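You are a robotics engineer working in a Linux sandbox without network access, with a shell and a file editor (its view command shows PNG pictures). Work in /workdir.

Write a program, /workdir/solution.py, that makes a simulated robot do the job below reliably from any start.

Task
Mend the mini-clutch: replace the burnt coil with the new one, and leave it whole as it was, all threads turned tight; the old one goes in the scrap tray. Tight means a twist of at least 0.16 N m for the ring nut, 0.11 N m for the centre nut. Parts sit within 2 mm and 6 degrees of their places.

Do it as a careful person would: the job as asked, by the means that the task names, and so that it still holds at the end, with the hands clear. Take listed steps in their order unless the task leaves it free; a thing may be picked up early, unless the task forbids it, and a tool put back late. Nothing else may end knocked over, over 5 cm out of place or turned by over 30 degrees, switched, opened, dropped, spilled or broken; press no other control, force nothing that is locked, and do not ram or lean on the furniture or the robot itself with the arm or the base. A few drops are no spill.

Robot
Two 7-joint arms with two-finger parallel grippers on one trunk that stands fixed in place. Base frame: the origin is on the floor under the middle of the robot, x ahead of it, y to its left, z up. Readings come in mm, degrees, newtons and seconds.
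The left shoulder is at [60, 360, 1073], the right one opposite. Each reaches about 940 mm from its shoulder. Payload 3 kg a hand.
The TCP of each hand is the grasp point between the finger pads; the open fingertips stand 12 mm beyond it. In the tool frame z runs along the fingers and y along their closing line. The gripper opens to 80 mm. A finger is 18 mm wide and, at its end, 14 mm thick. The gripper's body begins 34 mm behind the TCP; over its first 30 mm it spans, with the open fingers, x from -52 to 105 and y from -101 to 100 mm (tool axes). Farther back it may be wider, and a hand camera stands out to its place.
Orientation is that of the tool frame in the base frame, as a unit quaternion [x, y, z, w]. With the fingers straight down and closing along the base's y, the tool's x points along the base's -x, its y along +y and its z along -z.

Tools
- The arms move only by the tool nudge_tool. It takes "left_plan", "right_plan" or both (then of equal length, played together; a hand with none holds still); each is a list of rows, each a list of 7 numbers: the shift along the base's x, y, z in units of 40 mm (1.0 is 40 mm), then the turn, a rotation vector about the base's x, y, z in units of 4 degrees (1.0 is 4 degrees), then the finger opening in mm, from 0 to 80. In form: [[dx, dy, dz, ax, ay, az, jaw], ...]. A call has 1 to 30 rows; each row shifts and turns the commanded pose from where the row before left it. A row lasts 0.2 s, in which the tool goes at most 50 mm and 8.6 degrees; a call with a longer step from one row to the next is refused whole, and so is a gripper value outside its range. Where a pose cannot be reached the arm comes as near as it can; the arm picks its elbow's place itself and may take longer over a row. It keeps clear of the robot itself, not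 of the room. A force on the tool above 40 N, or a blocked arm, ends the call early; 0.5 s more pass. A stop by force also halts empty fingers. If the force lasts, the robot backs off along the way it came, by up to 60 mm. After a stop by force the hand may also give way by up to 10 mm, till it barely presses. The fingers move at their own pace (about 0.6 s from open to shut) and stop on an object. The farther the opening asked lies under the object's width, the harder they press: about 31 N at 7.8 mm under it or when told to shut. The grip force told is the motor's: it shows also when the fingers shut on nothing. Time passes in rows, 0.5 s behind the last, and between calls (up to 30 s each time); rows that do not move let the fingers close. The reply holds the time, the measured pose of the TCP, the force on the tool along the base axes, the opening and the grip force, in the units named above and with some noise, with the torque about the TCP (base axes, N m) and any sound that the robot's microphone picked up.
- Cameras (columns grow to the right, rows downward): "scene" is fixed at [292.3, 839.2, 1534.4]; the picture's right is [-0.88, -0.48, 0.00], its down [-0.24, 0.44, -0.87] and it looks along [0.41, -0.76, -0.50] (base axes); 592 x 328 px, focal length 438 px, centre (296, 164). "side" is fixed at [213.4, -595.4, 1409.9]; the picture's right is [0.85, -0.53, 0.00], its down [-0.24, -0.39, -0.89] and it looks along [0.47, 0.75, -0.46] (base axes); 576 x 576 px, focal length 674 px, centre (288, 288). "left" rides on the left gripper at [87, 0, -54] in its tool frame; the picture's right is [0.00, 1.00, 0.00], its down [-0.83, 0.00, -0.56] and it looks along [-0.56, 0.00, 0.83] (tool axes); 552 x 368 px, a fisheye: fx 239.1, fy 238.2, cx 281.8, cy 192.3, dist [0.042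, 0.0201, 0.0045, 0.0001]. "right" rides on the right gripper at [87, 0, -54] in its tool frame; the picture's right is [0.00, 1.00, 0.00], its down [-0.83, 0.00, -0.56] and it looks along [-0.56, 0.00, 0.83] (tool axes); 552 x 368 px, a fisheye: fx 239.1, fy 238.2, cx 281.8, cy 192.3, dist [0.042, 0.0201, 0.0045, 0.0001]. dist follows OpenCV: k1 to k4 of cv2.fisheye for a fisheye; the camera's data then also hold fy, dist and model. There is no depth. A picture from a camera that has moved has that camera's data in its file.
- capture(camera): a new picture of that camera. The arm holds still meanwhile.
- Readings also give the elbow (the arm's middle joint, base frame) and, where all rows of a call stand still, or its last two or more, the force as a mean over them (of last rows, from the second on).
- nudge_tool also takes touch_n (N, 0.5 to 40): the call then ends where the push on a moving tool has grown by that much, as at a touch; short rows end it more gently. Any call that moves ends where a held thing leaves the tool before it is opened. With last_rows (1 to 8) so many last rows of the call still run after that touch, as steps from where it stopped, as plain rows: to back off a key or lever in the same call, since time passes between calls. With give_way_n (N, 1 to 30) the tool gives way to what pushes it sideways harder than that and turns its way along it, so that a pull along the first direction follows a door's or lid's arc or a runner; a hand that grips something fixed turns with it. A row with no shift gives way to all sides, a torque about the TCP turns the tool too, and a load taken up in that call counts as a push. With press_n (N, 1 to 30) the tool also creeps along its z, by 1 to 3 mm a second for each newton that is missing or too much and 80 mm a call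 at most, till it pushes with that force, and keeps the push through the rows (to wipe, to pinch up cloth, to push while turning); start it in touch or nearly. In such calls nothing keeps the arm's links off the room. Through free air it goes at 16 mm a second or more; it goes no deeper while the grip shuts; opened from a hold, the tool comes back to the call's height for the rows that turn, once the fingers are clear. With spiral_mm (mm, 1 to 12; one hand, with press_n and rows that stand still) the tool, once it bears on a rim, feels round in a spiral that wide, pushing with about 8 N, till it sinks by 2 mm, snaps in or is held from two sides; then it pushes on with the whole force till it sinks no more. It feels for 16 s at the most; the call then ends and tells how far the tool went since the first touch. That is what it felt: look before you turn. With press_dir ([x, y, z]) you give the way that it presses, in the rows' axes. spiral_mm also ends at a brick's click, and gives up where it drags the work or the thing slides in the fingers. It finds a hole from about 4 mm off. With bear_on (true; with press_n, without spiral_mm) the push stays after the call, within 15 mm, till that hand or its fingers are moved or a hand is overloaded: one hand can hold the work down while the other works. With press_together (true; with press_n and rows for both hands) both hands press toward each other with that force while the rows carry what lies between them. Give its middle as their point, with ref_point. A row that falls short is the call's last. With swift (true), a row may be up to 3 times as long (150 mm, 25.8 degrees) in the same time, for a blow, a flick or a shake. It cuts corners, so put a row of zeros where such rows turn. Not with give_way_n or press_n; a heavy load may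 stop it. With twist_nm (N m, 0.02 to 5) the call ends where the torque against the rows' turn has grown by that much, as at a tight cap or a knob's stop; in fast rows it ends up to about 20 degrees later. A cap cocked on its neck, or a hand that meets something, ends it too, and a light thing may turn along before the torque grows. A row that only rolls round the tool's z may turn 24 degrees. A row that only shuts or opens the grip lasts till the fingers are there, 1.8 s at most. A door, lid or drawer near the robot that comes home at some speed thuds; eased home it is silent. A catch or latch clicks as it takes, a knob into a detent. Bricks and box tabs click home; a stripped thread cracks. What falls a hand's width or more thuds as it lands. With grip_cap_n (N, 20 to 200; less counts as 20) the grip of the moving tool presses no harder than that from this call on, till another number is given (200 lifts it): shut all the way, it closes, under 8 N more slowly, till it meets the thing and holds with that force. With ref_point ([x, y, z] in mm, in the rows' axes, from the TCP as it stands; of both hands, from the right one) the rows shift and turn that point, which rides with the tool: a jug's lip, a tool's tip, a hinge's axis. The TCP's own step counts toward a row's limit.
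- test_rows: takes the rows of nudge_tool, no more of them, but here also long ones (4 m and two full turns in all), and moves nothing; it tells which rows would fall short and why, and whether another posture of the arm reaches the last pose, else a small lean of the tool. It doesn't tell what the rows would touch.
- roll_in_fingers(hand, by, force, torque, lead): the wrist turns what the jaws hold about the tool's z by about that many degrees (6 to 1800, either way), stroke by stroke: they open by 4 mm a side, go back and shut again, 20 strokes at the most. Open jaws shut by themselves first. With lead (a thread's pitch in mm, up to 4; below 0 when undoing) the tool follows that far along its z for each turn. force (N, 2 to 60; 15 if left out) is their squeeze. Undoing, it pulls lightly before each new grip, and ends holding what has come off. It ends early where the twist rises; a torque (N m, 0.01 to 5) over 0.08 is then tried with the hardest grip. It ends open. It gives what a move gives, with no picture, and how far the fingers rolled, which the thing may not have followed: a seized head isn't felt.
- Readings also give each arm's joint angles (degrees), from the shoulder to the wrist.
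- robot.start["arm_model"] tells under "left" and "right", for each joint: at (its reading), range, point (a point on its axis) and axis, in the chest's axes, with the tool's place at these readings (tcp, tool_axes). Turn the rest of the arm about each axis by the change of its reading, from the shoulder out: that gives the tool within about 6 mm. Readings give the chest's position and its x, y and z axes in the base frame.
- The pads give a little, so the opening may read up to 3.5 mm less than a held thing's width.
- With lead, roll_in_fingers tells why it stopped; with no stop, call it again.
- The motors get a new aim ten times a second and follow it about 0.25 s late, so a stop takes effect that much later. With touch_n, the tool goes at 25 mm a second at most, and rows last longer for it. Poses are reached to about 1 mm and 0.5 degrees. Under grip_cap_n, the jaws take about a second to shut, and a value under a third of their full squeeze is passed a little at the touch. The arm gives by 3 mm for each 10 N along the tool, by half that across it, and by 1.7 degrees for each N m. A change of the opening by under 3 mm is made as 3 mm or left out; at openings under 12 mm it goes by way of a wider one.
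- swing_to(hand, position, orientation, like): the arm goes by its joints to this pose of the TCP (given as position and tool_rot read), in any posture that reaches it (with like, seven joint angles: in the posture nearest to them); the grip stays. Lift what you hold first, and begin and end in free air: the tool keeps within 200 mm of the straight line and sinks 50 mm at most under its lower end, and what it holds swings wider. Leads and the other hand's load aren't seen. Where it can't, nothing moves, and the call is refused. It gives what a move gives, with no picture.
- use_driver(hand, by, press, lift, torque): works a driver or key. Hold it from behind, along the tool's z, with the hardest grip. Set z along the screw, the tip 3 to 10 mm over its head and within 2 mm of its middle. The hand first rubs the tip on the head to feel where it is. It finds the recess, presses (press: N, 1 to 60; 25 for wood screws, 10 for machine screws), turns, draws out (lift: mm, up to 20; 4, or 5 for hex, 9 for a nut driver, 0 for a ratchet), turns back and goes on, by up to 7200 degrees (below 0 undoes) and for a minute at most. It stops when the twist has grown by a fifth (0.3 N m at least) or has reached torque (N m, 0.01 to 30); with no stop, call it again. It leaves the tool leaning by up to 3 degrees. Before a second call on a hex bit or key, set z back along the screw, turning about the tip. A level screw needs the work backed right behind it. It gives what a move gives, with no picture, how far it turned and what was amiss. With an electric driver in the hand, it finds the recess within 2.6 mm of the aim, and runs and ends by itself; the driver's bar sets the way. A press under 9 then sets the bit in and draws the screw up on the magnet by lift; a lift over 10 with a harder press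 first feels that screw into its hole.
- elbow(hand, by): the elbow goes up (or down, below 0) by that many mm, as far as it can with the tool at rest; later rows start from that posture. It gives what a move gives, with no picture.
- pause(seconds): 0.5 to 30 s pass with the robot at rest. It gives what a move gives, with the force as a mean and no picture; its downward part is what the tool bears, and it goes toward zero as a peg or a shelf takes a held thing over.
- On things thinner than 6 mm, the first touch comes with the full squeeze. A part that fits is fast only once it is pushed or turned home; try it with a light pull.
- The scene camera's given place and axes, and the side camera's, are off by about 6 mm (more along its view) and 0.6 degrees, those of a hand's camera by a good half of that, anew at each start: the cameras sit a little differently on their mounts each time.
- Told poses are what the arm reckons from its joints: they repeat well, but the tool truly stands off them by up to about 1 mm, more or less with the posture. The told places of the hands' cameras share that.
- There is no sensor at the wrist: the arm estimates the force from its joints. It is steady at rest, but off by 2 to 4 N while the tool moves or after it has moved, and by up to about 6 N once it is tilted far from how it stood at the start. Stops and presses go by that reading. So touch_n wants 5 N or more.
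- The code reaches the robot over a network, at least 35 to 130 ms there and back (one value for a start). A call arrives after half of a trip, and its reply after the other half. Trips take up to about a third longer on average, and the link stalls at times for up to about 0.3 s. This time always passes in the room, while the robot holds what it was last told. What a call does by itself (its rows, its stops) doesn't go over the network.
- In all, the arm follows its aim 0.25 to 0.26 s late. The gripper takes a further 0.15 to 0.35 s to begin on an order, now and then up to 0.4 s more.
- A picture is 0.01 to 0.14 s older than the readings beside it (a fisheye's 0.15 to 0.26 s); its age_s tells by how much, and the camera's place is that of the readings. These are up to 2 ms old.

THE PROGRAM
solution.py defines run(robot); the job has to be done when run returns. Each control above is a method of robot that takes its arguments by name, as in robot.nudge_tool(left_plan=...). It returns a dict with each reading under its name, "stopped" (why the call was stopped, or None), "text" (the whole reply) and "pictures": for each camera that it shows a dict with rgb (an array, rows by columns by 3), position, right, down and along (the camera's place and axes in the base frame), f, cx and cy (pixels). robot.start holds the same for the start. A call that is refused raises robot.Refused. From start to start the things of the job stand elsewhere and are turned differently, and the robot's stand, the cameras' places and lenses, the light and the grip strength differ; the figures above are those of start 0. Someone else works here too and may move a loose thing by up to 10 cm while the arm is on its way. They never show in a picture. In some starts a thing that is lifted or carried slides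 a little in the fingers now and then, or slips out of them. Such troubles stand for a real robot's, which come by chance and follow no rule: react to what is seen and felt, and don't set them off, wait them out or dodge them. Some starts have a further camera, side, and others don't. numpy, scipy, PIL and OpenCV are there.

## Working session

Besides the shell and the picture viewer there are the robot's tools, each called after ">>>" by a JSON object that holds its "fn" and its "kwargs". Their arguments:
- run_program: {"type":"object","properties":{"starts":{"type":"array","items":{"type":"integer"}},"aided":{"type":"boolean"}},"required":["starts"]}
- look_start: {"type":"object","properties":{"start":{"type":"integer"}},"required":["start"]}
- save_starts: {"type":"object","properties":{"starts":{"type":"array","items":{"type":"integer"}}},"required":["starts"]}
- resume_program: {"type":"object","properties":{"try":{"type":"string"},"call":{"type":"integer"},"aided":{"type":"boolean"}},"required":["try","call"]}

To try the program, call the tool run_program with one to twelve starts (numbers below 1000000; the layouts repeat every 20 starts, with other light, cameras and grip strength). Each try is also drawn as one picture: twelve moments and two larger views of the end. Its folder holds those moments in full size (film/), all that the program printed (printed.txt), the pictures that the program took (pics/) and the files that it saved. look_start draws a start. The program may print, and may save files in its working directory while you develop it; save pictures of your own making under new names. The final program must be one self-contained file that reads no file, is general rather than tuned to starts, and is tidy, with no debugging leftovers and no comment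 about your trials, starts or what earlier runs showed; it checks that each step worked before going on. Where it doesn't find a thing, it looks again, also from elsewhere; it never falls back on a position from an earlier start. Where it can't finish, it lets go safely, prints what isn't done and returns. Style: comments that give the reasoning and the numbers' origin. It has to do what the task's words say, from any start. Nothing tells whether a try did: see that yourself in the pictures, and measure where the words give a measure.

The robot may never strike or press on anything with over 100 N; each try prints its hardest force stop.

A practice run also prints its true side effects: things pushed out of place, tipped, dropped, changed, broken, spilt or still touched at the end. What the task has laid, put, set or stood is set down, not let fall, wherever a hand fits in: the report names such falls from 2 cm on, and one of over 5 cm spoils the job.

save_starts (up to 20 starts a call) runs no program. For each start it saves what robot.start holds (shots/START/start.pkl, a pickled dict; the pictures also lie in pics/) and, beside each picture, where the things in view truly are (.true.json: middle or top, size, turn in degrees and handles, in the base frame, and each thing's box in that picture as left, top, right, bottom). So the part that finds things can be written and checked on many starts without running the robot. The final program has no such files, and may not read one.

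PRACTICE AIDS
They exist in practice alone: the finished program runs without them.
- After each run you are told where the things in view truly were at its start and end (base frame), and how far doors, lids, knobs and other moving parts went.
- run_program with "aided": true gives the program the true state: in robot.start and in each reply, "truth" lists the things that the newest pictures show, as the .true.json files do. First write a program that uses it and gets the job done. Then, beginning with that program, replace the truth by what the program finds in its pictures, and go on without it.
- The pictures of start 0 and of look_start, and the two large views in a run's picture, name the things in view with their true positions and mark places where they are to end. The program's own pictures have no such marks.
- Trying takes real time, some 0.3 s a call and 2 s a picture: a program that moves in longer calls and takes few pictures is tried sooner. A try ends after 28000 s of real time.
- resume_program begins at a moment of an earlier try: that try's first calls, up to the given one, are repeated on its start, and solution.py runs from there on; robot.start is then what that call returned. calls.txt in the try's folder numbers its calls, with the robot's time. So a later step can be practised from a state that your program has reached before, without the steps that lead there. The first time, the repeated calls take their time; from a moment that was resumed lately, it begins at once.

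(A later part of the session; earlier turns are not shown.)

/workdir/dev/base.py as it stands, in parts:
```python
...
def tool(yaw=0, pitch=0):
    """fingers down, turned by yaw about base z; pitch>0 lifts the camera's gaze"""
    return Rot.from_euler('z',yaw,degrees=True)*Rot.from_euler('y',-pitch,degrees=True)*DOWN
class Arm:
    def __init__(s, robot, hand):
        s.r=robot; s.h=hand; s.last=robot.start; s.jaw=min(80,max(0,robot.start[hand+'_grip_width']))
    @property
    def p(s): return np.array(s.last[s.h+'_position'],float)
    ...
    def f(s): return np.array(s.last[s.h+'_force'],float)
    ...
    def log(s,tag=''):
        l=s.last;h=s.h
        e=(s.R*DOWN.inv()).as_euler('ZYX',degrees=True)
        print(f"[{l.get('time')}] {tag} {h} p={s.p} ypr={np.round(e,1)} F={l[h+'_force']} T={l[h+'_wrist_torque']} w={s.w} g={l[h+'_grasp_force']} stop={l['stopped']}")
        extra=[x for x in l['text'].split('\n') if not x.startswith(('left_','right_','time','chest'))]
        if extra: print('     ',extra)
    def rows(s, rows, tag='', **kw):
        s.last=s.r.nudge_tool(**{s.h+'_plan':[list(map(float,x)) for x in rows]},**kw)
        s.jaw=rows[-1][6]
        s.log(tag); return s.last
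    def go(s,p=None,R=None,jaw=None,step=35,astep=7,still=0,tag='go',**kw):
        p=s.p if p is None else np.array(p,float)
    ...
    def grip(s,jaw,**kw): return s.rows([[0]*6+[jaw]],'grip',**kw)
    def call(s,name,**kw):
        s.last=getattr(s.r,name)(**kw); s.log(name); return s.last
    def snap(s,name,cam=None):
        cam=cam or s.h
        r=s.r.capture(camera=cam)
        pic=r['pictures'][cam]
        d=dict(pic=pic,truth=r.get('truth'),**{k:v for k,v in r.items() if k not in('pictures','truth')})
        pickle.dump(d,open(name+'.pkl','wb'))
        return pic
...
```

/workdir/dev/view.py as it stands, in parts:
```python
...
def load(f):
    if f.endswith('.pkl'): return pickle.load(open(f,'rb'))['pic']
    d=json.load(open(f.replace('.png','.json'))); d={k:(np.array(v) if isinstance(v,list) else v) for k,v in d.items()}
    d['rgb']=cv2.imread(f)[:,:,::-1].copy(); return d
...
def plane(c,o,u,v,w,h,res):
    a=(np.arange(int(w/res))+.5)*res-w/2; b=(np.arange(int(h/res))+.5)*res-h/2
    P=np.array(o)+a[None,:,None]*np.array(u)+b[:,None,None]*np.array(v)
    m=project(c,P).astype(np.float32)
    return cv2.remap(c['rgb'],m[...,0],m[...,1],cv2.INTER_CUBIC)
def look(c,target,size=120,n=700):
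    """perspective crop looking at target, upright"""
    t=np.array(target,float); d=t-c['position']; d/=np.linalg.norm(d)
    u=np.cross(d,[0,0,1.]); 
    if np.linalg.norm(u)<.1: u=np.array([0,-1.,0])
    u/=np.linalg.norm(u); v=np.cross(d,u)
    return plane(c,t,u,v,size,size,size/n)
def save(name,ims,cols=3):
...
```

View /workdir/pics/a.png

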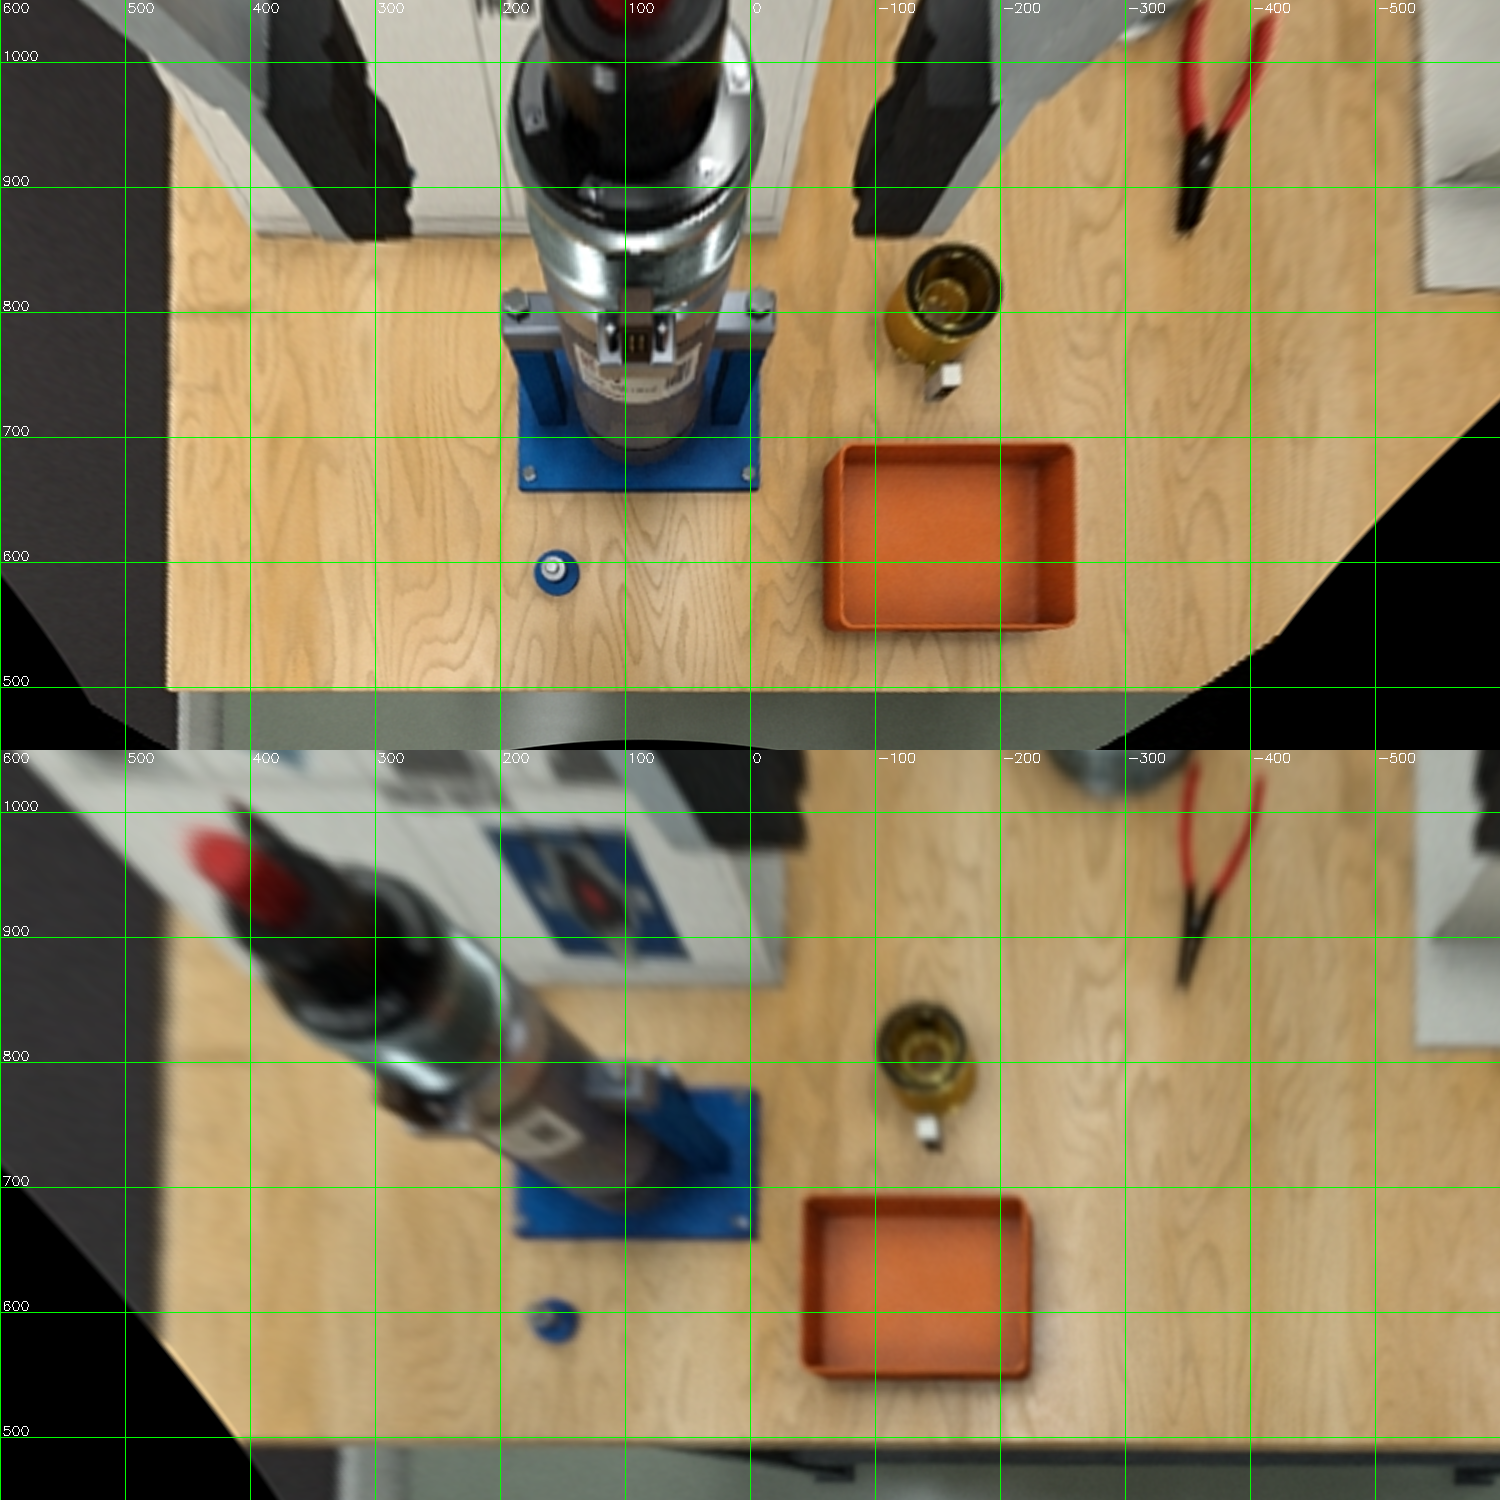

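```bash
cd /workdir; python3 - <<'EOF'
s=open('dev/base.py').read()
s=s.replace("if not x.startswith(('left_','right_','time','chest'))","if not x.startswith(('left_','right_','time','chest','left joints allow','right joints allow'))")
s=s.replace("        pickle.dump(d","        if r.get('truth') and name.startswith('t'): print('   truth:',[(t['name'],t.get('centre'),t['size'],t['yaw'],t.get('tilt'),t.get('foot_top_z')) for t in r['truth'] if t['name'] not in ('scrap','scrap tray','leaflet','new coil')])\n        pickle.dump(d")
s+='''
def views(L,C,name,z,jaw=80):
    """two looks at the top of the stack"""
    L.go([C[0],C[1],z+45],tool(0,0),jaw=jaw,still=1); L.snap('t'+name+'_a')
    L.go([C[0]+10,C[1],z+40],tool(0,0),jaw=jaw,still=1)
    L.go([C[0]-45,C[1],z+25],tool(0,25),jaw=jaw,still=1); L.snap(name+'_b')
    L.go([C[0],C[1],z+45],tool(0,0),jaw=jaw,still=1)
'''
open('dev/base.py','w').write(s)
EOF
cat > dev/e2.py <<'EOF'
def run(robot):
    L=Arm(robot,'left'); C=np.array([720,90.])
    L.go([*C,1120],tool(0,0),jaw=80,still=1)
    views(L,C,'cap',1045)
    L.go([*C,1065],jaw=45,still=1)
    L.go([*C,1041],tool(),jaw=45,still=2,step=10,touch_n=8)
    L.grip(0,grip_cap_n=25); L.go(still=3)
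    L.snap('tcapgrip')
    for i in range(6):
        L.rows([[0,0,1.5/40,0,0,0,0]]+[[0]*7]*3,'pull')
        if abs(L.f[2])>22: break
    L.snap('tcappull')
EOF
cat dev/base.py dev/e2.py > solution.py
```

```text
(no output)
```

>>> {"fn": "run_program", "kwargs": {"starts": [2], "aided": true}}

```text
start 2: the program ran to its end; ended at 22 s after 19 calls; force stops 0; side effects: cl cap is still touched; picture: runs/004_start2/film.png
truly, at the start (base frame, mm): new coil middle [783.0, -143.0, 852.0], turned -87.0 degrees; six-rib pulley middle [720.0, 90.0, 992.0], turned -90.0 degrees; clutch plate middle [720.0, 90.0, 1013.0], turned -90.0 degrees; dust cap middle [720.0, 90.0, 1036.0], turned -90.0 degrees; burnt coil middle [705.0, 90.0, 982.0], turned -90.0 degrees; scrap top [615.0, -140.0, 844.0], turned -90.0 degrees; scrap tray middle [615.0, -140.0, 855.0], turned -90.0 degrees; leaflet middle [961.0, 188.0, 973.0], turned -90.0 degrees
truly, at the end (base frame, mm): new coil middle [783.0, -143.0, 852.0], turned -87.0 degrees; six-rib pulley middle [720.0, 90.0, 992.0], turned -90.0 degrees; clutch plate middle [720.0, 90.0, 1013.0], turned -90.0 degrees; centre nut middle [720.0, 90.0, 1031.0], turned -90.0 degrees; dust cap middle [720.0, 89.0, 1045.0], turned -90.0 degrees; burnt coil middle [705.0, 90.0, 982.0], turned -90.0 degrees; scrap top [615.0, -140.0, 844.0], turned -90.0 degrees; leaflet middle [961.0, 188.0, 973.0], turned -90.0 degrees; scrap tray middle [615.0, -140.0, 855.0], turned -90.0 degrees
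 103.0, 24.0], -90.0, 0, [970.0, 994.0])]
[3.8] go left p=[ 730.2   90.2 1085. ] ypr=[0. 0. 0.] F=[0.7, 0.1, 1.0] T=[0.02, -0.03, 0.05] w=80.0 g=0.0 stop=None
[5.4] go left p=[ 675.2   89.4 1069.8] ypr=[ -0.1 -25.1  -0.2] F=[-0.6, -0.2, 0.1] T=[-0.04, -0.1, -0.02] w=80.0 g=0.0 stop=None
[7.0] go left p=[ 719.8   89.4 1090. ] ypr=[0.  0.  0.2] F=[-1.1, 0.1, 0.1] T=[-0.19, -0.08, -0.03] w=80.0 g=0.0 stop=None
[8.5] go left p=[ 719.7   90.8 1064.9] ypr=[0.  0.  0.2] F=[1.3, 0.5, 1.4] T=[-0.15, 0.18, -0.07] w=45.0 g=0.1 stop=None
[10.4] go left p=[ 720.    89.8 1041.4] ypr=[0.  0.  0.2] F=[0.5, 0.0, 1.4] T=[-0.16, 0.2, -0.03] w=45.0 g=0.0 stop=None
[12.2] grip left p=[ 720.    90.3 1041.5] ypr=[ 0.1 -0.   0.1] F=[-1.5, 2.3, 1.3] T=[-0.11, 0.25, -0.03] w=24.2 g=22.4 stop=None
[13.6] go left p=[ 720.    90.3 1041.5] ypr=[ 0.1 -0.   0.1] F=[-2.3, 2.6, 1.7] T=[-0.1, 0.23, -0.03] w=24.2 g=21.2 stop=None
   truth: [('six-rib pulley', [720.0, 90.0, 992.0], [96.0, 96.0, 33.0], -90.0, 0, [975.0, 1008.0]), ('clutch plate', [720.0, 90.0, 1013.0], [88.0, 88.0, 26.0], -90.0, 0, [1000.0, 1026.0]), ('dust cap', [720.0, 90.0, 1036.0], [25.0, 25.0, 18.0], -90.0, 0, [1027.0, 1046.0]), ('burnt coil', [705.0, 90.0, 982.0], [73.0, 103.0, 24.0], -90.0, 0, [970.0, 994.0])]
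[15.1] pull left p=[ 720.    90.3 1041.5] ypr=[ 0.1 -0.   0.1] F=[-1.7, 2.2, 0.0] T=[-0.09, 0.22, -0.01] w=24.2 g=22.0 stop=None
[16.4] pull left p=[ 720.    90.3 1041.6] ypr=[0.1 0.1 0.1] F=[-1.1, 2.1, -3.4] T=[-0.09, 0.23, -0.01] w=24.2 g=22.3 stop=None
[17.8] pull left p=[ 720.    90.3 1041.7] ypr=[0.1 0.1 0.1] F=[-1.4, 2.1, -5.7] T=[-0.1, 0.24, -0.02] w=24.2 g=21.6 stop=None
[19.2] pull left p=[ 720.    90.3 1041.7] ypr=[0.  0.2 0.2] F=[-1.2, 2.2, -7.9] T=[-0.09, 0.24, -0.04] w=24.2 g=21.3 stop=None
[20.5] pull left p=[ 720.    90.3 1041.8] ypr=[0.  0.2 0.2] F=[-1.1, 2.1, -12.9] T=[-0.08, 0.23, -0.03] w=24.2 g=21.9 stop=None
[21.9] pull left p=[ 720.2   89.3 1050.2] ypr=[ 0.1 -0.1 -0. ] F=[-0.2, -0.1, 0.0] T=[-0.15, 0.07, 0.02] w=24.2 g=22.2 stop=None
      ['heard: pop']
   truth: [('six-rib pulley', [720.0, 90.0, 992.0], [96.0, 96.0, 33.0], -90.0, 0, [975.0, 1008.0]), ('clutch plate', [720.0, 90.0, 1013.0], [88.0, 88.0, 26.0], -90.0, 0, [1000.0, 1026.0]), ('centre nut', [720.0, 90.0, 1031.0], [17.0, 17.0, 10.0], -90.0, 0, [1026.0, 1036.0]), ('dust cap', [720.0, 89.0, 1045.0], [25.0, 25.0, 18.0], -90.0, 0, [1035.0, 1054.0]), ('burnt coil', [705.0, 90.0, 982.0], [73.0, 103.0, 24.0], -90.0, 0, [970.0, 994.0])]
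```

```bash
cd /workdir; python3 - <<'EOF'
s=open('dev/base.py').read()
s=s.replace("s.r=robot; s.h=hand;","s.quiet=True; s.r=robot; s.h=hand;")
s=s.replace("        s.log(tag); return s.last\n    def go","        if tag!='go' or s.last['stopped'] or 'heard' in s.last['text'] or 'reach' in s.last['text']: s.log(tag)\n        return s.last\n    def go")
s=s.replace("print('   truth:',[(t['name'],t.get('centre'),t['size'],t['yaw'],t.get('tilt'),t.get('foot_top_z')) for t in r['truth'] if t['name'] not in ('scrap','scrap tray','leaflet','new coil')])",
 "print('   truth:',[(t['name'],t.get('centre'),t['size'],t['yaw'],t.get('tilt')) for t in r['truth'] if t['name'] in WATCH or t['name'] not in KNOWN])")
s+='''
KNOWN=['scrap','scrap tray','leaflet','new coil','six-rib pulley','clutch plate','dust cap','burnt coil','centre nut']
WATCH=[]
def park(L,xy,z,open_to,R=None):
    R=R or tool()
    L.go([*L.p[:2],1100]); L.go([*xy,1100],R); L.go([*xy,z+12],R,still=1)
    L.go([*xy,z-6],R,step=3,touch_n=5,tag='setdown')
    L.grip(open_to); L.go(L.p+[0,0,40],still=1)
'''
open('dev/base.py','w').write(s)
EOF
cat > dev/e3.py <<'EOF'
def run(robot):
    L=Arm(robot,'left'); C=np.array([720,90.]); L.jaw=0
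    WATCH[:]=['dust cap','centre nut']
    park(L,[560,C[1]+190],840+14.5,45); L.snap('tcappark')
    L.go([*L.p[:2],1100]); L.go([*C,1100])
    views(L,C,'nut',1036)
    L.go([*C,1055],jaw=35,still=1)
    L.go([*C,1039.5],tool(),still=2,step=10,touch_n=8,tag='down')
    L.snap('tnutopen')
    L.grip(0,grip_cap_n=25); L.snap('tnutgrip')
    L.rows([[0,0,0,0,0,1,0]]*15,'undo',twist_nm=0.4); L.snap('tnutturn')
EOF
cat dev/base.py dev/e3.py > solution.py; tail -3 runs/004_start2/calls.txt
```

```text
17 20.5 s nudge_tool
18 21.9 s nudge_tool
19 22.0 s capture
```

>>> {"fn": "resume_program", "kwargs": {"try": "runs/004_start2", "call": 19, "aided": true}}

```text
start 2: the program ran to its end; ended at 50 s after 22 calls; force stops 0; side effects: cl nut is still touched; picture: runs/005_start2/film.png
truly, at the start (base frame, mm): new coil middle [783.0, -143.0, 852.0], turned -87.0 degrees; six-rib pulley middle [720.0, 90.0, 992.0], turned -90.0 degrees; clutch plate middle [720.0, 90.0, 1013.0], turned -90.0 degrees; dust cap middle [720.0, 90.0, 1036.0], turned -90.0 degrees; burnt coil middle [705.0, 90.0, 982.0], turned -90.0 degrees; scrap top [615.0, -140.0, 844.0], turned -90.0 degrees; scrap tray middle [615.0, -140.0, 855.0], turned -90.0 degrees; leaflet middle [961.0, 188.0, 973.0], turned -90.0 degrees
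truly, at the end (base frame, mm): new coil middle [783.0, -143.0, 852.0], turned -87.0 degrees; six-rib pulley middle [720.0, 90.0, 992.0], turned -90.0 degrees; clutch plate middle [720.0, 90.0, 1013.0], turned -90.0 degrees; centre nut middle [720.0, 90.0, 1031.0], turned -61.0 degrees; dust cap middle [561.0, 280.0, 849.0], turned -90.0 degrees; burnt coil middle [705.0, 90.0, 982.0], turned -90.0 degrees; scrap top [615.0, -140.0, 844.0], turned -90.0 degrees; leaflet middle [961.0, 188.0, 973.0], turned -90.0 degrees; scrap tray middle [615.0, -140.0, 855.0], turned -90.0 degrees
[29.3] setdown left p=[560.9 280.3 854.8] ypr=[0.1 0.1 0. ] F=[0.0, -1.4, 1.1] T=[0.06, 0.08, 0.09] w=24.2 g=21.8 stop=stopped in row 7 (left hand): the force on the tool changed by as much as was asked; the commanded pose now lies on the row's line, as far along as the tool got
      ["stopped in row 7 (left hand): the force on the tool changed by as much as was asked; the commanded pose now lies on the row's line, as far along as the tool got"]
[30.5] grip left p=[560.9 280.3 854.7] ypr=[0.1 0.1 0. ] F=[0.0, -1.5, 1.2] T=[0.07, 0.06, 0.07] w=45.2 g=0.1 stop=None
   truth: [('dust cap', [561.0, 280.0, 849.0], [25.0, 25.0, 18.0], -90.0, 0)]
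   truth: [('centre nut', [720.0, 90.0, 1031.0], [17.0, 17.0, 10.0], -90.0, 0), ('dust cap', [561.0, 280.0, 849.0], [25.0, 25.0, 18.0], -90.0, 0)]
[43.9] down left p=[ 720.    89.7 1039.8] ypr=[0.1 0.1 0. ] F=[0.4, -0.4, 2.3] T=[-0.07, -0.09, 0.0] w=35.5 g=0.1 stop=None
   truth: [('centre nut', [720.0, 90.0, 1031.0], [17.0, 17.0, 10.0], -90.0, 0), ('dust cap', [561.0, 280.0, 849.0], [25.0, 25.0, 18.0], -90.0, 0)]
[46.0] grip left p=[ 720.    90.2 1040.1] ypr=[0.2 0.1 0. ] F=[0.0, -0.4, 2.2] T=[-0.02, -0.12, 0.02] w=14.2 g=20.5 stop=None
   truth: [('centre nut', [720.0, 90.0, 1031.0], [17.0, 17.0, 10.0], -90.0, 0), ('dust cap', [561.0, 280.0, 849.0], [25.0, 25.0, 18.0], -90.0, 0)]
[49.6] undo left p=[ 720.2   90.2 1040.2] ypr=[60.3  0.   0. ] F=[0.9, -0.9, 1.5] T=[-0.04, 0.1, 0.27] w=12.5 g=20.8 stop=None
   truth: [('centre nut', [720.0, 90.0, 1031.0], [17.0, 17.0, 10.0], -61.0, 0), ('dust cap', [561.0, 280.0, 849.0], [25.0, 25.0, 18.0], -90.0, 0)]
```

```bash
cd /workdir; python3 - <<'EOF'
import sys; sys.path.insert(0,'/workdir/dev')
from view import *
d='/workdir/runs/005_start2/'
save('a',[look(load(d+n+'.pkl'),[720,90,1032],70,520) for n in('tnut_a','nut_b','tnutopen','tnutgrip','tnutturn')]+[look(load('/workdir/runs/004_start2/tcapgrip.pkl'),[720,90,1032],70,520)],3)
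EOF
```

```text
(no output)
```

View /workdir/pics/a.png

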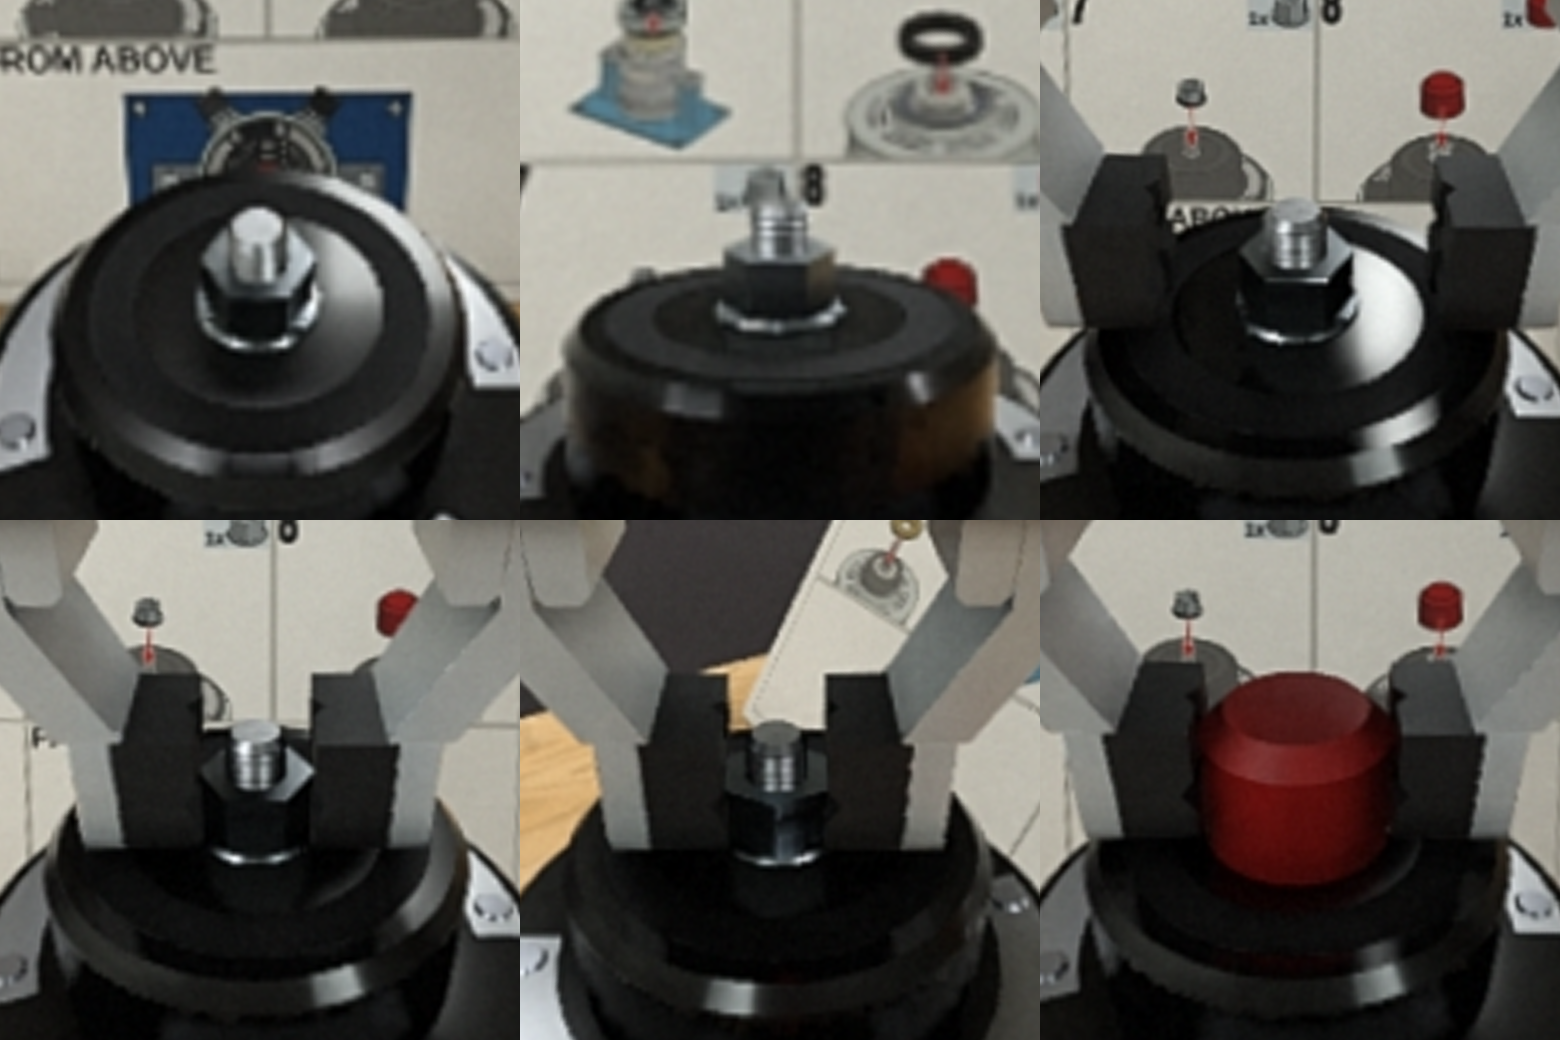

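```bash
cd /workdir; tail -4 runs/005_start2/calls.txt; cat > dev/e4.py <<'EOF'
def run(robot):
    L=Arm(robot,'left'); C=np.array([720,90.]); L.jaw=0
    WATCH[:]=['centre nut']
    for i in range(8):
        r=L.call('roll_in_fingers',hand='left',by=-720,force=20,lead=-1.25)
        L.snap(f'tnut{i}')
        if r['left_grip_width']<14: break
EOF
cat dev/base.py dev/e4.py > solution.py
```

```text
38 46.0 s nudge_tool
39 46.0 s capture
40 49.6 s nudge_tool
41 49.7 s capture
```

>>> {"fn": "resume_program", "kwargs": {"try": "runs/005_start2", "call": 41, "aided": true}}

```text
start 2: the program ran to its end; ended at 226 s after 6 calls; force stops 0; side effects: cl nut is still touched; picture: runs/006_start2/film.png
truly, at the start (base frame, mm): new coil middle [783.0, -143.0, 852.0], turned -87.0 degrees; six-rib pulley middle [720.0, 90.0, 992.0], turned -90.0 degrees; clutch plate middle [720.0, 90.0, 1013.0], turned -90.0 degrees; dust cap middle [720.0, 90.0, 1036.0], turned -90.0 degrees; burnt coil middle [705.0, 90.0, 982.0], turned -90.0 degrees; scrap top [615.0, -140.0, 844.0], turned -90.0 degrees; scrap tray middle [615.0, -140.0, 855.0], turned -90.0 degrees; leaflet middle [961.0, 188.0, 973.0], turned -90.0 degrees
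truly, at the end (base frame, mm): new coil middle [783.0, -143.0, 852.0], turned -87.0 degrees; six-rib pulley middle [720.0, 90.0, 992.0], turned -90.0 degrees; clutch plate middle [720.0, 90.0, 1013.0], turned -90.0 degrees; centre nut middle [720.0, 90.0, 1043.0], turned -60.0 degrees; dust cap middle [561.0, 280.0, 849.0], turned -90.0 degrees; burnt coil middle [705.0, 90.0, 982.0], turned -90.0 degrees; scrap top [615.0, -140.0, 844.0], turned -90.0 degrees; leaflet middle [961.0, 188.0, 973.0], turned -90.0 degrees; scrap tray middle [615.0, -140.0, 855.0], turned -90.0 degrees
[108.9] roll_in_fingers left p=[ 719.9   90.1 1044.1] ypr=[60.3  0.5 -0.2] F=[0.3, 0.2, 1.3] T=[-0.12, 0.07, -0.02] w=21.5 g=0.0 stop=None
      ['fingers rolled: -720.0', 'strokes: 5']
   truth: [('centre nut', [720.0, 90.0, 1034.0], [17.0, 17.0, 10.0], -60.0, 0)]
[168.7] roll_in_fingers left p=[ 720.1   90.1 1047. ] ypr=[60.3  0.6 -0.7] F=[0.3, 0.6, 1.5] T=[-0.05, -0.03, 0.05] w=21.5 g=0.0 stop=None
      ['fingers rolled: -720.0', 'strokes: 5']
   truth: [('centre nut', [720.0, 90.0, 1036.0], [17.0, 17.0, 10.0], -60.0, 0)]
[226.4] roll_in_fingers left p=[ 719.9   90.5 1054.9] ypr=[60.3  0.6 -1.2] F=[-0.6, -0.2, 0.5] T=[0.07, 0.11, -0.17] w=12.5 g=18.6 stop=it has come off its thread and is still held
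      ['fingers rolled: -720.0', 'strokes: 5', 'stopped: it has come off its thread and is still held']
   truth: [('centre nut', [720.0, 90.0, 1043.0], [17.0, 17.0, 10.0], -60.0, 1)]
```

```bash
cd /workdir; tail -1 runs/006_start2/calls.txt; cat > dev/e5.py <<'EOF'
def run(robot):
    L=Arm(robot,'left'); C=np.array([720,90.]); L.jaw=0
    WATCH[:]=['centre nut','clutch plate']
    L.go(L.p+[0,0,25],step=5); L.snap('tnutheld')
    park(L,[640,C[1]+180],840+17,35); L.snap('tnutpark')
    L.go([*L.p[:2],1100]); L.go([*C,1100])
    views(L,C,'plate',1036)
    L.go([*C,1050],jaw=70,still=1)
    L.go([*C,1024],tool(),still=2,step=10,touch_n=8,tag='down')
    L.grip(0,grip_cap_n=40); L.snap('tplategrip')
    for i in range(5):
        L.rows([[0,0,2/40,0,0,0,0]]+[[0]*7]*3,'pull')
        if abs(L.f[2])>25: return
    L.go(L.p+[0,0,50],step=5,touch_n=15,tag='lift'); L.snap('tplateup')
    park(L,[640,C[1]+290],840+24,75); L.snap('tplatepark')
    L.go([*L.p[:2],1100]); L.go([*C,1100])
    views(L,C,'shim',1025)
    L.go([*C,1050],tool(),still=1); L.snap('shim_c')
    L.go([*C,1050],tool(60),still=1); L.snap('shim_d')
    L.go([*C,1050],tool(-90),still=1); L.snap('shim_e')
    L.go([*C,1050],tool(0),still=1)
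EOF
cat dev/base.py dev/e5.py > solution.py
```

```text
47 226.5 s capture
```

>>> {"fn": "resume_program", "kwargs": {"try": "runs/006_start2", "call": 47, "aided": true}}

```text
start 2: the program ran to its end; ended at 293 s after 50 calls; force stops 0; side effects: none; picture: runs/007_start2/film.png
truly, at the start (base frame, mm): new coil middle [783.0, -143.0, 852.0], turned -87.0 degrees; six-rib pulley middle [720.0, 90.0, 992.0], turned -90.0 degrees; clutch plate middle [720.0, 90.0, 1013.0], turned -90.0 degrees; dust cap middle [720.0, 90.0, 1036.0], turned -90.0 degrees; burnt coil middle [705.0, 90.0, 982.0], turned -90.0 degrees; scrap top [615.0, -140.0, 844.0], turned -90.0 degrees; scrap tray middle [615.0, -140.0, 855.0], turned -90.0 degrees; leaflet middle [961.0, 188.0, 973.0], turned -90.0 degrees
truly, at the end (base frame, mm): new coil middle [783.0, -143.0, 852.0], turned -87.0 degrees; six-rib pulley middle [720.0, 90.0, 992.0], turned -90.0 degrees; gap shim middle [720.0, 90.0, 1021.0], turned -90.0 degrees; clutch plate middle [640.0, 380.0, 853.0], turned -90.0 degrees; ring nut middle [720.0, 90.0, 1013.0], turned -90.0 degrees; centre nut middle [641.0, 270.0, 845.0], turned -120.0 degrees; dust cap middle [561.0, 280.0, 849.0], turned -90.0 degrees; burnt coil middle [705.0, 90.0, 982.0], turned -90.0 degrees; scrap top [615.0, -140.0, 844.0], turned -90.0 degrees; leaflet middle [961.0, 188.0, 973.0], turned -90.0 degrees; scrap tray middle [615.0, -140.0, 855.0], turned -90.0 degrees
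entre nut', [641.0, 270.0, 845.0], [17.0, 17.0, 10.0], -120.0, 0)]
[250.3] down left p=[ 719.8   90.2 1024.2] ypr=[-0.1  0.1 -0.2] F=[0.0, -0.8, 1.6] T=[-0.01, -0.07, 0.09] w=69.8 g=0.1 stop=None
[251.5] grip left p=[ 719.8   90.2 1024. ] ypr=[-0.1  0.1 -0.2] F=[0.0, -0.9, 1.6] T=[0.0, -0.08, 0.08] w=57.8 g=36.9 stop=None
   truth: [('clutch plate', [720.0, 90.0, 1013.0], [88.0, 88.0, 26.0], -90.0, 0), ('centre nut', [641.0, 270.0, 845.0], [17.0, 17.0, 10.0], -120.0, 0)]
[252.9] pull left p=[ 720.    90.2 1025. ] ypr=[-0.1  0.1 -0.2] F=[0.1, -0.9, -1.6] T=[-0.01, -0.05, 0.07] w=57.8 g=36.8 stop=None
[254.3] pull left p=[ 720.3   90.1 1026.7] ypr=[-0.1  0.1 -0.2] F=[-0.4, -0.5, -3.2] T=[0.0, -0.11, 0.02] w=57.8 g=37.3 stop=None
[255.7] pull left p=[ 720.2   90.5 1028.8] ypr=[-0.1  0.1 -0.2] F=[0.4, 0.3, -4.0] T=[-0.11, -0.02, -0.08] w=57.8 g=36.7 stop=None
[257.0] pull left p=[ 720.3   90.3 1030.8] ypr=[-0.1  0.1 -0.2] F=[-0.3, 0.3, -4.2] T=[-0.14, -0.08, -0.08] w=57.8 g=36.7 stop=None
[258.4] pull left p=[ 720.2   90.3 1032.4] ypr=[-0.1  0.1 -0.2] F=[-0.6, 0.5, -4.4] T=[-0.16, -0.09, -0.1] w=57.8 g=37.2 stop=None
[261.0] lift left p=[ 720.1   90.2 1084.1] ypr=[-0.1  0.1 -0.2] F=[-0.1, 0.1, -3.9] T=[-0.06, -0.09, -0.16] w=57.8 g=37.2 stop=None
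   truth: [('clutch plate', [720.0, 90.0, 1073.0], [88.0, 88.0, 26.0], -90.0, 0), ('ring nut', [720.0, 90.0, 1013.0], [42.0, 42.0, 9.0], -90.0, 0), ('centre nut', [641.0, 270.0, 845.0], [17.0, 17.0, 10.0], -120.0, 0)]
[268.3] setdown left p=[640.2 380.3 863.6] ypr=[-0.1  0.1 -0.1] F=[0.8, -0.4, -0.5] T=[-0.1, 0.07, -0.17] w=57.8 g=36.8 stop=stopped in row 6 (left hand): the force on the tool changed by as much as was asked; the commanded pose now lies on the row's line, as far along as the tool got
      ["stopped in row 6 (left hand): the force on the tool changed by as much as was asked; the commanded pose now lies on the row's line, as far along as the tool got"]
[269.3] grip left p=[640.3 380.3 863.8] ypr=[ 0.   0.  -0.1] F=[0.8, -0.4, 2.5] T=[-0.07, 0.11, -0.17] w=74.8 g=0.0 stop=None
   truth: [('clutch plate', [640.0, 380.0, 853.0], [88.0, 88.0, 26.0], -90.0, 0), ('centre nut', [641.0, 270.0, 845.0], [17.0, 17.0, 10.0], -120.0, 0)]
   truth: [('gap shim', [720.0, 90.0, 1021.0], [35.0, 35.0, 2.0], -90.0, 0), ('clutch plate', [640.0, 380.0, 853.0], [88.0, 88.0, 26.0], -90.0, 0), ('ring nut', [720.0, 90.0, 1013.0], [42.0, 42.0, 9.0], -90.0, 0), ('centre nut', [641.0, 270.0, 845.0], [17.0, 17.0, 10.0], -120.0, 0)]
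```

```bash
cd /workdir; python3 - <<'EOF'
import sys; sys.path.insert(0,'/workdir/dev')
from view import *
d='/workdir/runs/007_start2/'
save('a',[look(load(d+n+'.pkl'),[720,90,1022],70,520) for n in('tshim_a','shim_b','shim_c','shim_d','shim_e')]+[look(load(d+'tplate_a.pkl'),[720,90,1028],70,520)],3)
EOF
```

```text
(no output)
```

View /workdir/pics/a.png

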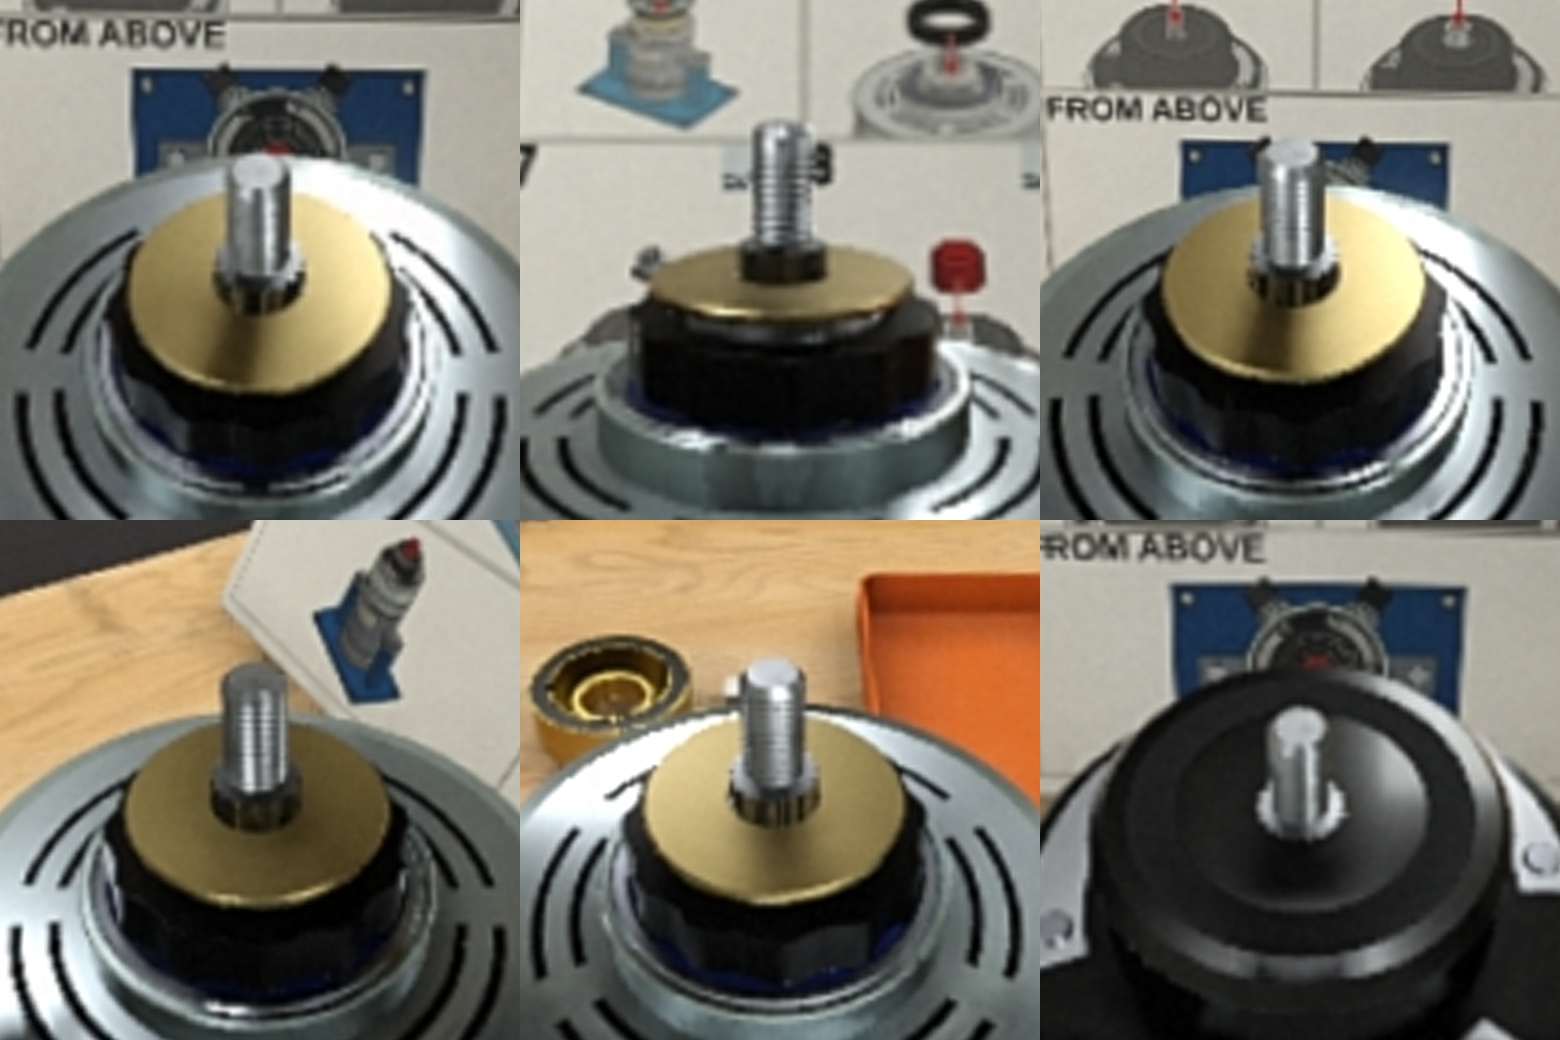

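```bash
cd /workdir; cat >> dev/view.py <<'EOF'
def look_ov(c,target,size,n,circles=(),pts=()):
    t=np.array(target,float); d=t-c['position']; D=np.linalg.norm(d); d/=D
    u=np.cross(d,[0,0,1.]); u/=np.linalg.norm(u); v=np.cross(d,u)
    im=plane(c,t,u,v,size,size,size/n).copy()
    def pr(P):
        q=np.asarray(P,float)-c['position']; k=D/(q@d)
        return np.stack([(q@u)*k,(q@v)*k],-1)*n/size+n/2-.5
    a=np.linspace(0,2*np.pi,48,endpoint=False)
    for (x,y,z,r) in circles:
        for p in pr(np.stack([x+r*np.cos(a),y+r*np.sin(a),z+0*a],-1)): cv2.circle(im,(int(round(p[0])),int(round(p[1]))),1,(0,255,0),-1)
    for P in pts:
        p=pr(P); cv2.drawMarker(im,(int(round(p[0])),int(round(p[1]))),(255,0,255),0,8)
    return im
EOF
cat > dev/e6.py <<'EOF'
def run(robot):
    L=Arm(robot,'left'); C=np.array([720,90.]); L.jaw=80
    P=np.array([592,155.])
    L.go([*C,1100]);L.go([*P,1100]);
    L.go([*P,900],tool(),still=1); L.snap('peg_a')
    L.go([P[0]-30,P[1],880],tool(0,25),still=1); L.snap('peg_b')
    L.go([P[0]-10,P[1],900],tool(0,0),still=1)
    L.go([P[0]+10,P[1],930],tool(0,0),still=1); L.snap('peg_c')
    L.go([*P,890],tool(-40,0),still=1); L.snap('peg_d')
    L.go([*P,890],tool(0,0),jaw=0,still=4)
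    L.go([*P,860],step=3,touch_n=5,tag='pegtop')
    L.go([*P,900]); L.go([P[0],P[1]+60,900]); L.go([P[0],P[1]+60,860],still=1); L.go([P[0],P[1]+60,840],step=3,touch_n=5,tag='table')
    L.rows([[0]*7]*3,'rest')
    L.go([*P,1100]); L.go([*C,1100]); L.go([*C,1065],still=1);  L.go([*C,1045],step=3,touch_n=5,tag='shaft')
    L.rows([[0]*7]*3,'rest')
    L.go([*C,1070],jaw=50,still=3)
EOF
cat dev/base.py dev/e6.py > solution.py; tail -1 runs/007_start2/calls.txt
```

```text
97 292.7 s nudge_tool
```

>>> {"fn": "resume_program", "kwargs": {"try": "runs/007_start2", "call": 97, "aided": true}}

```text
start 2: the program ran to its end; ended at 324 s after 24 calls; force stops 0; side effects: none; picture: runs/008_start2/film.png
truly, at the start (base frame, mm): new coil middle [783.0, -143.0, 852.0], turned -87.0 degrees; six-rib pulley middle [720.0, 90.0, 992.0], turned -90.0 degrees; clutch plate middle [720.0, 90.0, 1013.0], turned -90.0 degrees; dust cap middle [720.0, 90.0, 1036.0], turned -90.0 degrees; burnt coil middle [705.0, 90.0, 982.0], turned -90.0 degrees; scrap top [615.0, -140.0, 844.0], turned -90.0 degrees; scrap tray middle [615.0, -140.0, 855.0], turned -90.0 degrees; leaflet middle [961.0, 188.0, 973.0], turned -90.0 degrees
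truly, at the end (base frame, mm): new coil middle [783.0, -143.0, 852.0], turned -87.0 degrees; six-rib pulley middle [720.0, 90.0, 992.0], turned -90.0 degrees; gap shim middle [720.0, 90.0, 1021.0], turned -90.0 degrees; clutch plate middle [640.0, 380.0, 853.0], turned -90.0 degrees; ring nut middle [720.0, 90.0, 1013.0], turned -90.0 degrees; centre nut middle [641.0, 270.0, 845.0], turned -120.0 degrees; dust cap middle [561.0, 280.0, 849.0], turned -90.0 degrees; burnt coil middle [705.0, 90.0, 982.0], turned -90.0 degrees; scrap top [615.0, -140.0, 844.0], turned -90.0 degrees; leaflet middle [961.0, 188.0, 973.0], turned -90.0 degrees; scrap tray middle [615.0, -140.0, 855.0], turned -90.0 degrees
[308.4] pegtop left p=[591.7 155.  873.2] ypr=[0.2 0.  0. ] F=[0.0, 0.6, 1.4] T=[-0.16, -0.02, -0.19] w=0.0 g=28.4 stop=stopped in row 7 (left hand): the force on the tool changed by as much as was asked; the commanded pose now lies on the row's line, as far along as the tool got
      ["stopped in row 7 (left hand): the force on the tool changed by as much as was asked; the commanded pose now lies on the row's line, as far along as the tool got"]
[312.9] table left p=[592.7 214.4 852.3] ypr=[0.2 0.  0. ] F=[0.2, 1.4, 0.9] T=[-0.17, -0.02, -0.09] w=0.0 g=28.8 stop=stopped in row 5 (left hand): the force on the tool changed by as much as was asked; the commanded pose now lies on the row's line, as far along as the tool got
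      ["stopped in row 5 (left hand): the force on the tool changed by as much as was asked; the commanded pose now lies on the row's line, as far along as the tool got"]
[314.1] rest left p=[592.6 214.4 852.4] ypr=[0.2 0.  0. ] F=[0.3, 1.3, 0.9] T=[-0.15, -0.01, -0.09] w=0.0 g=29.0 stop=None
[320.8] shaft left p=[ 720.1   89.4 1054.3] ypr=[0.2 0.  0. ] F=[0.0, -0.1, 2.7] T=[-0.2, -0.02, 0.24] w=0.0 g=28.4 stop=stopped in row 6 (left hand): the force on the tool changed by as much as was asked; the commanded pose now lies on the row's line, as far along as the tool got
      ["stopped in row 6 (left hand): the force on the tool changed by as much as was asked; the commanded pose now lies on the row's line, as far along as the tool got"]
[322.1] rest left p=[ 720.1   89.3 1054.3] ypr=[0.2 0.  0. ] F=[0.2, -0.4, 2.2] T=[-0.2, -0.02, 0.22] w=0.0 g=28.2 stop=None
```

```bash
cd /workdir; python3 - <<'EOF'
import sys; sys.path.insert(0,'/workdir/dev')
from view import *
d='/workdir/runs/008_start2/'
x,y=592,155
cs=[(x,y,843,18),(x,y,855,9),(x,y,861,4.5)]
ims=[look_ov(load(d+n+'.pkl'),[x,y,850],55,440,cs) for n in('peg_a','peg_b','peg_c','peg_d')]
d='/workdir/runs/007_start2/'
x,y=720,90
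cs=[(x,y,1042,4),(x,y,1026,6),(x,y,1021.5,17.5),(x,y,1017,21),(x,y,1008,26),(x,y,1000,48)]
ims+=[look_ov(load(d+n+'.pkl'),[x,y,1015],110,440,cs) for n in('tshim_a','shim_b','shim_d','shim_e')]
save('a',ims,4)
EOF
```

```text
(no output)
```

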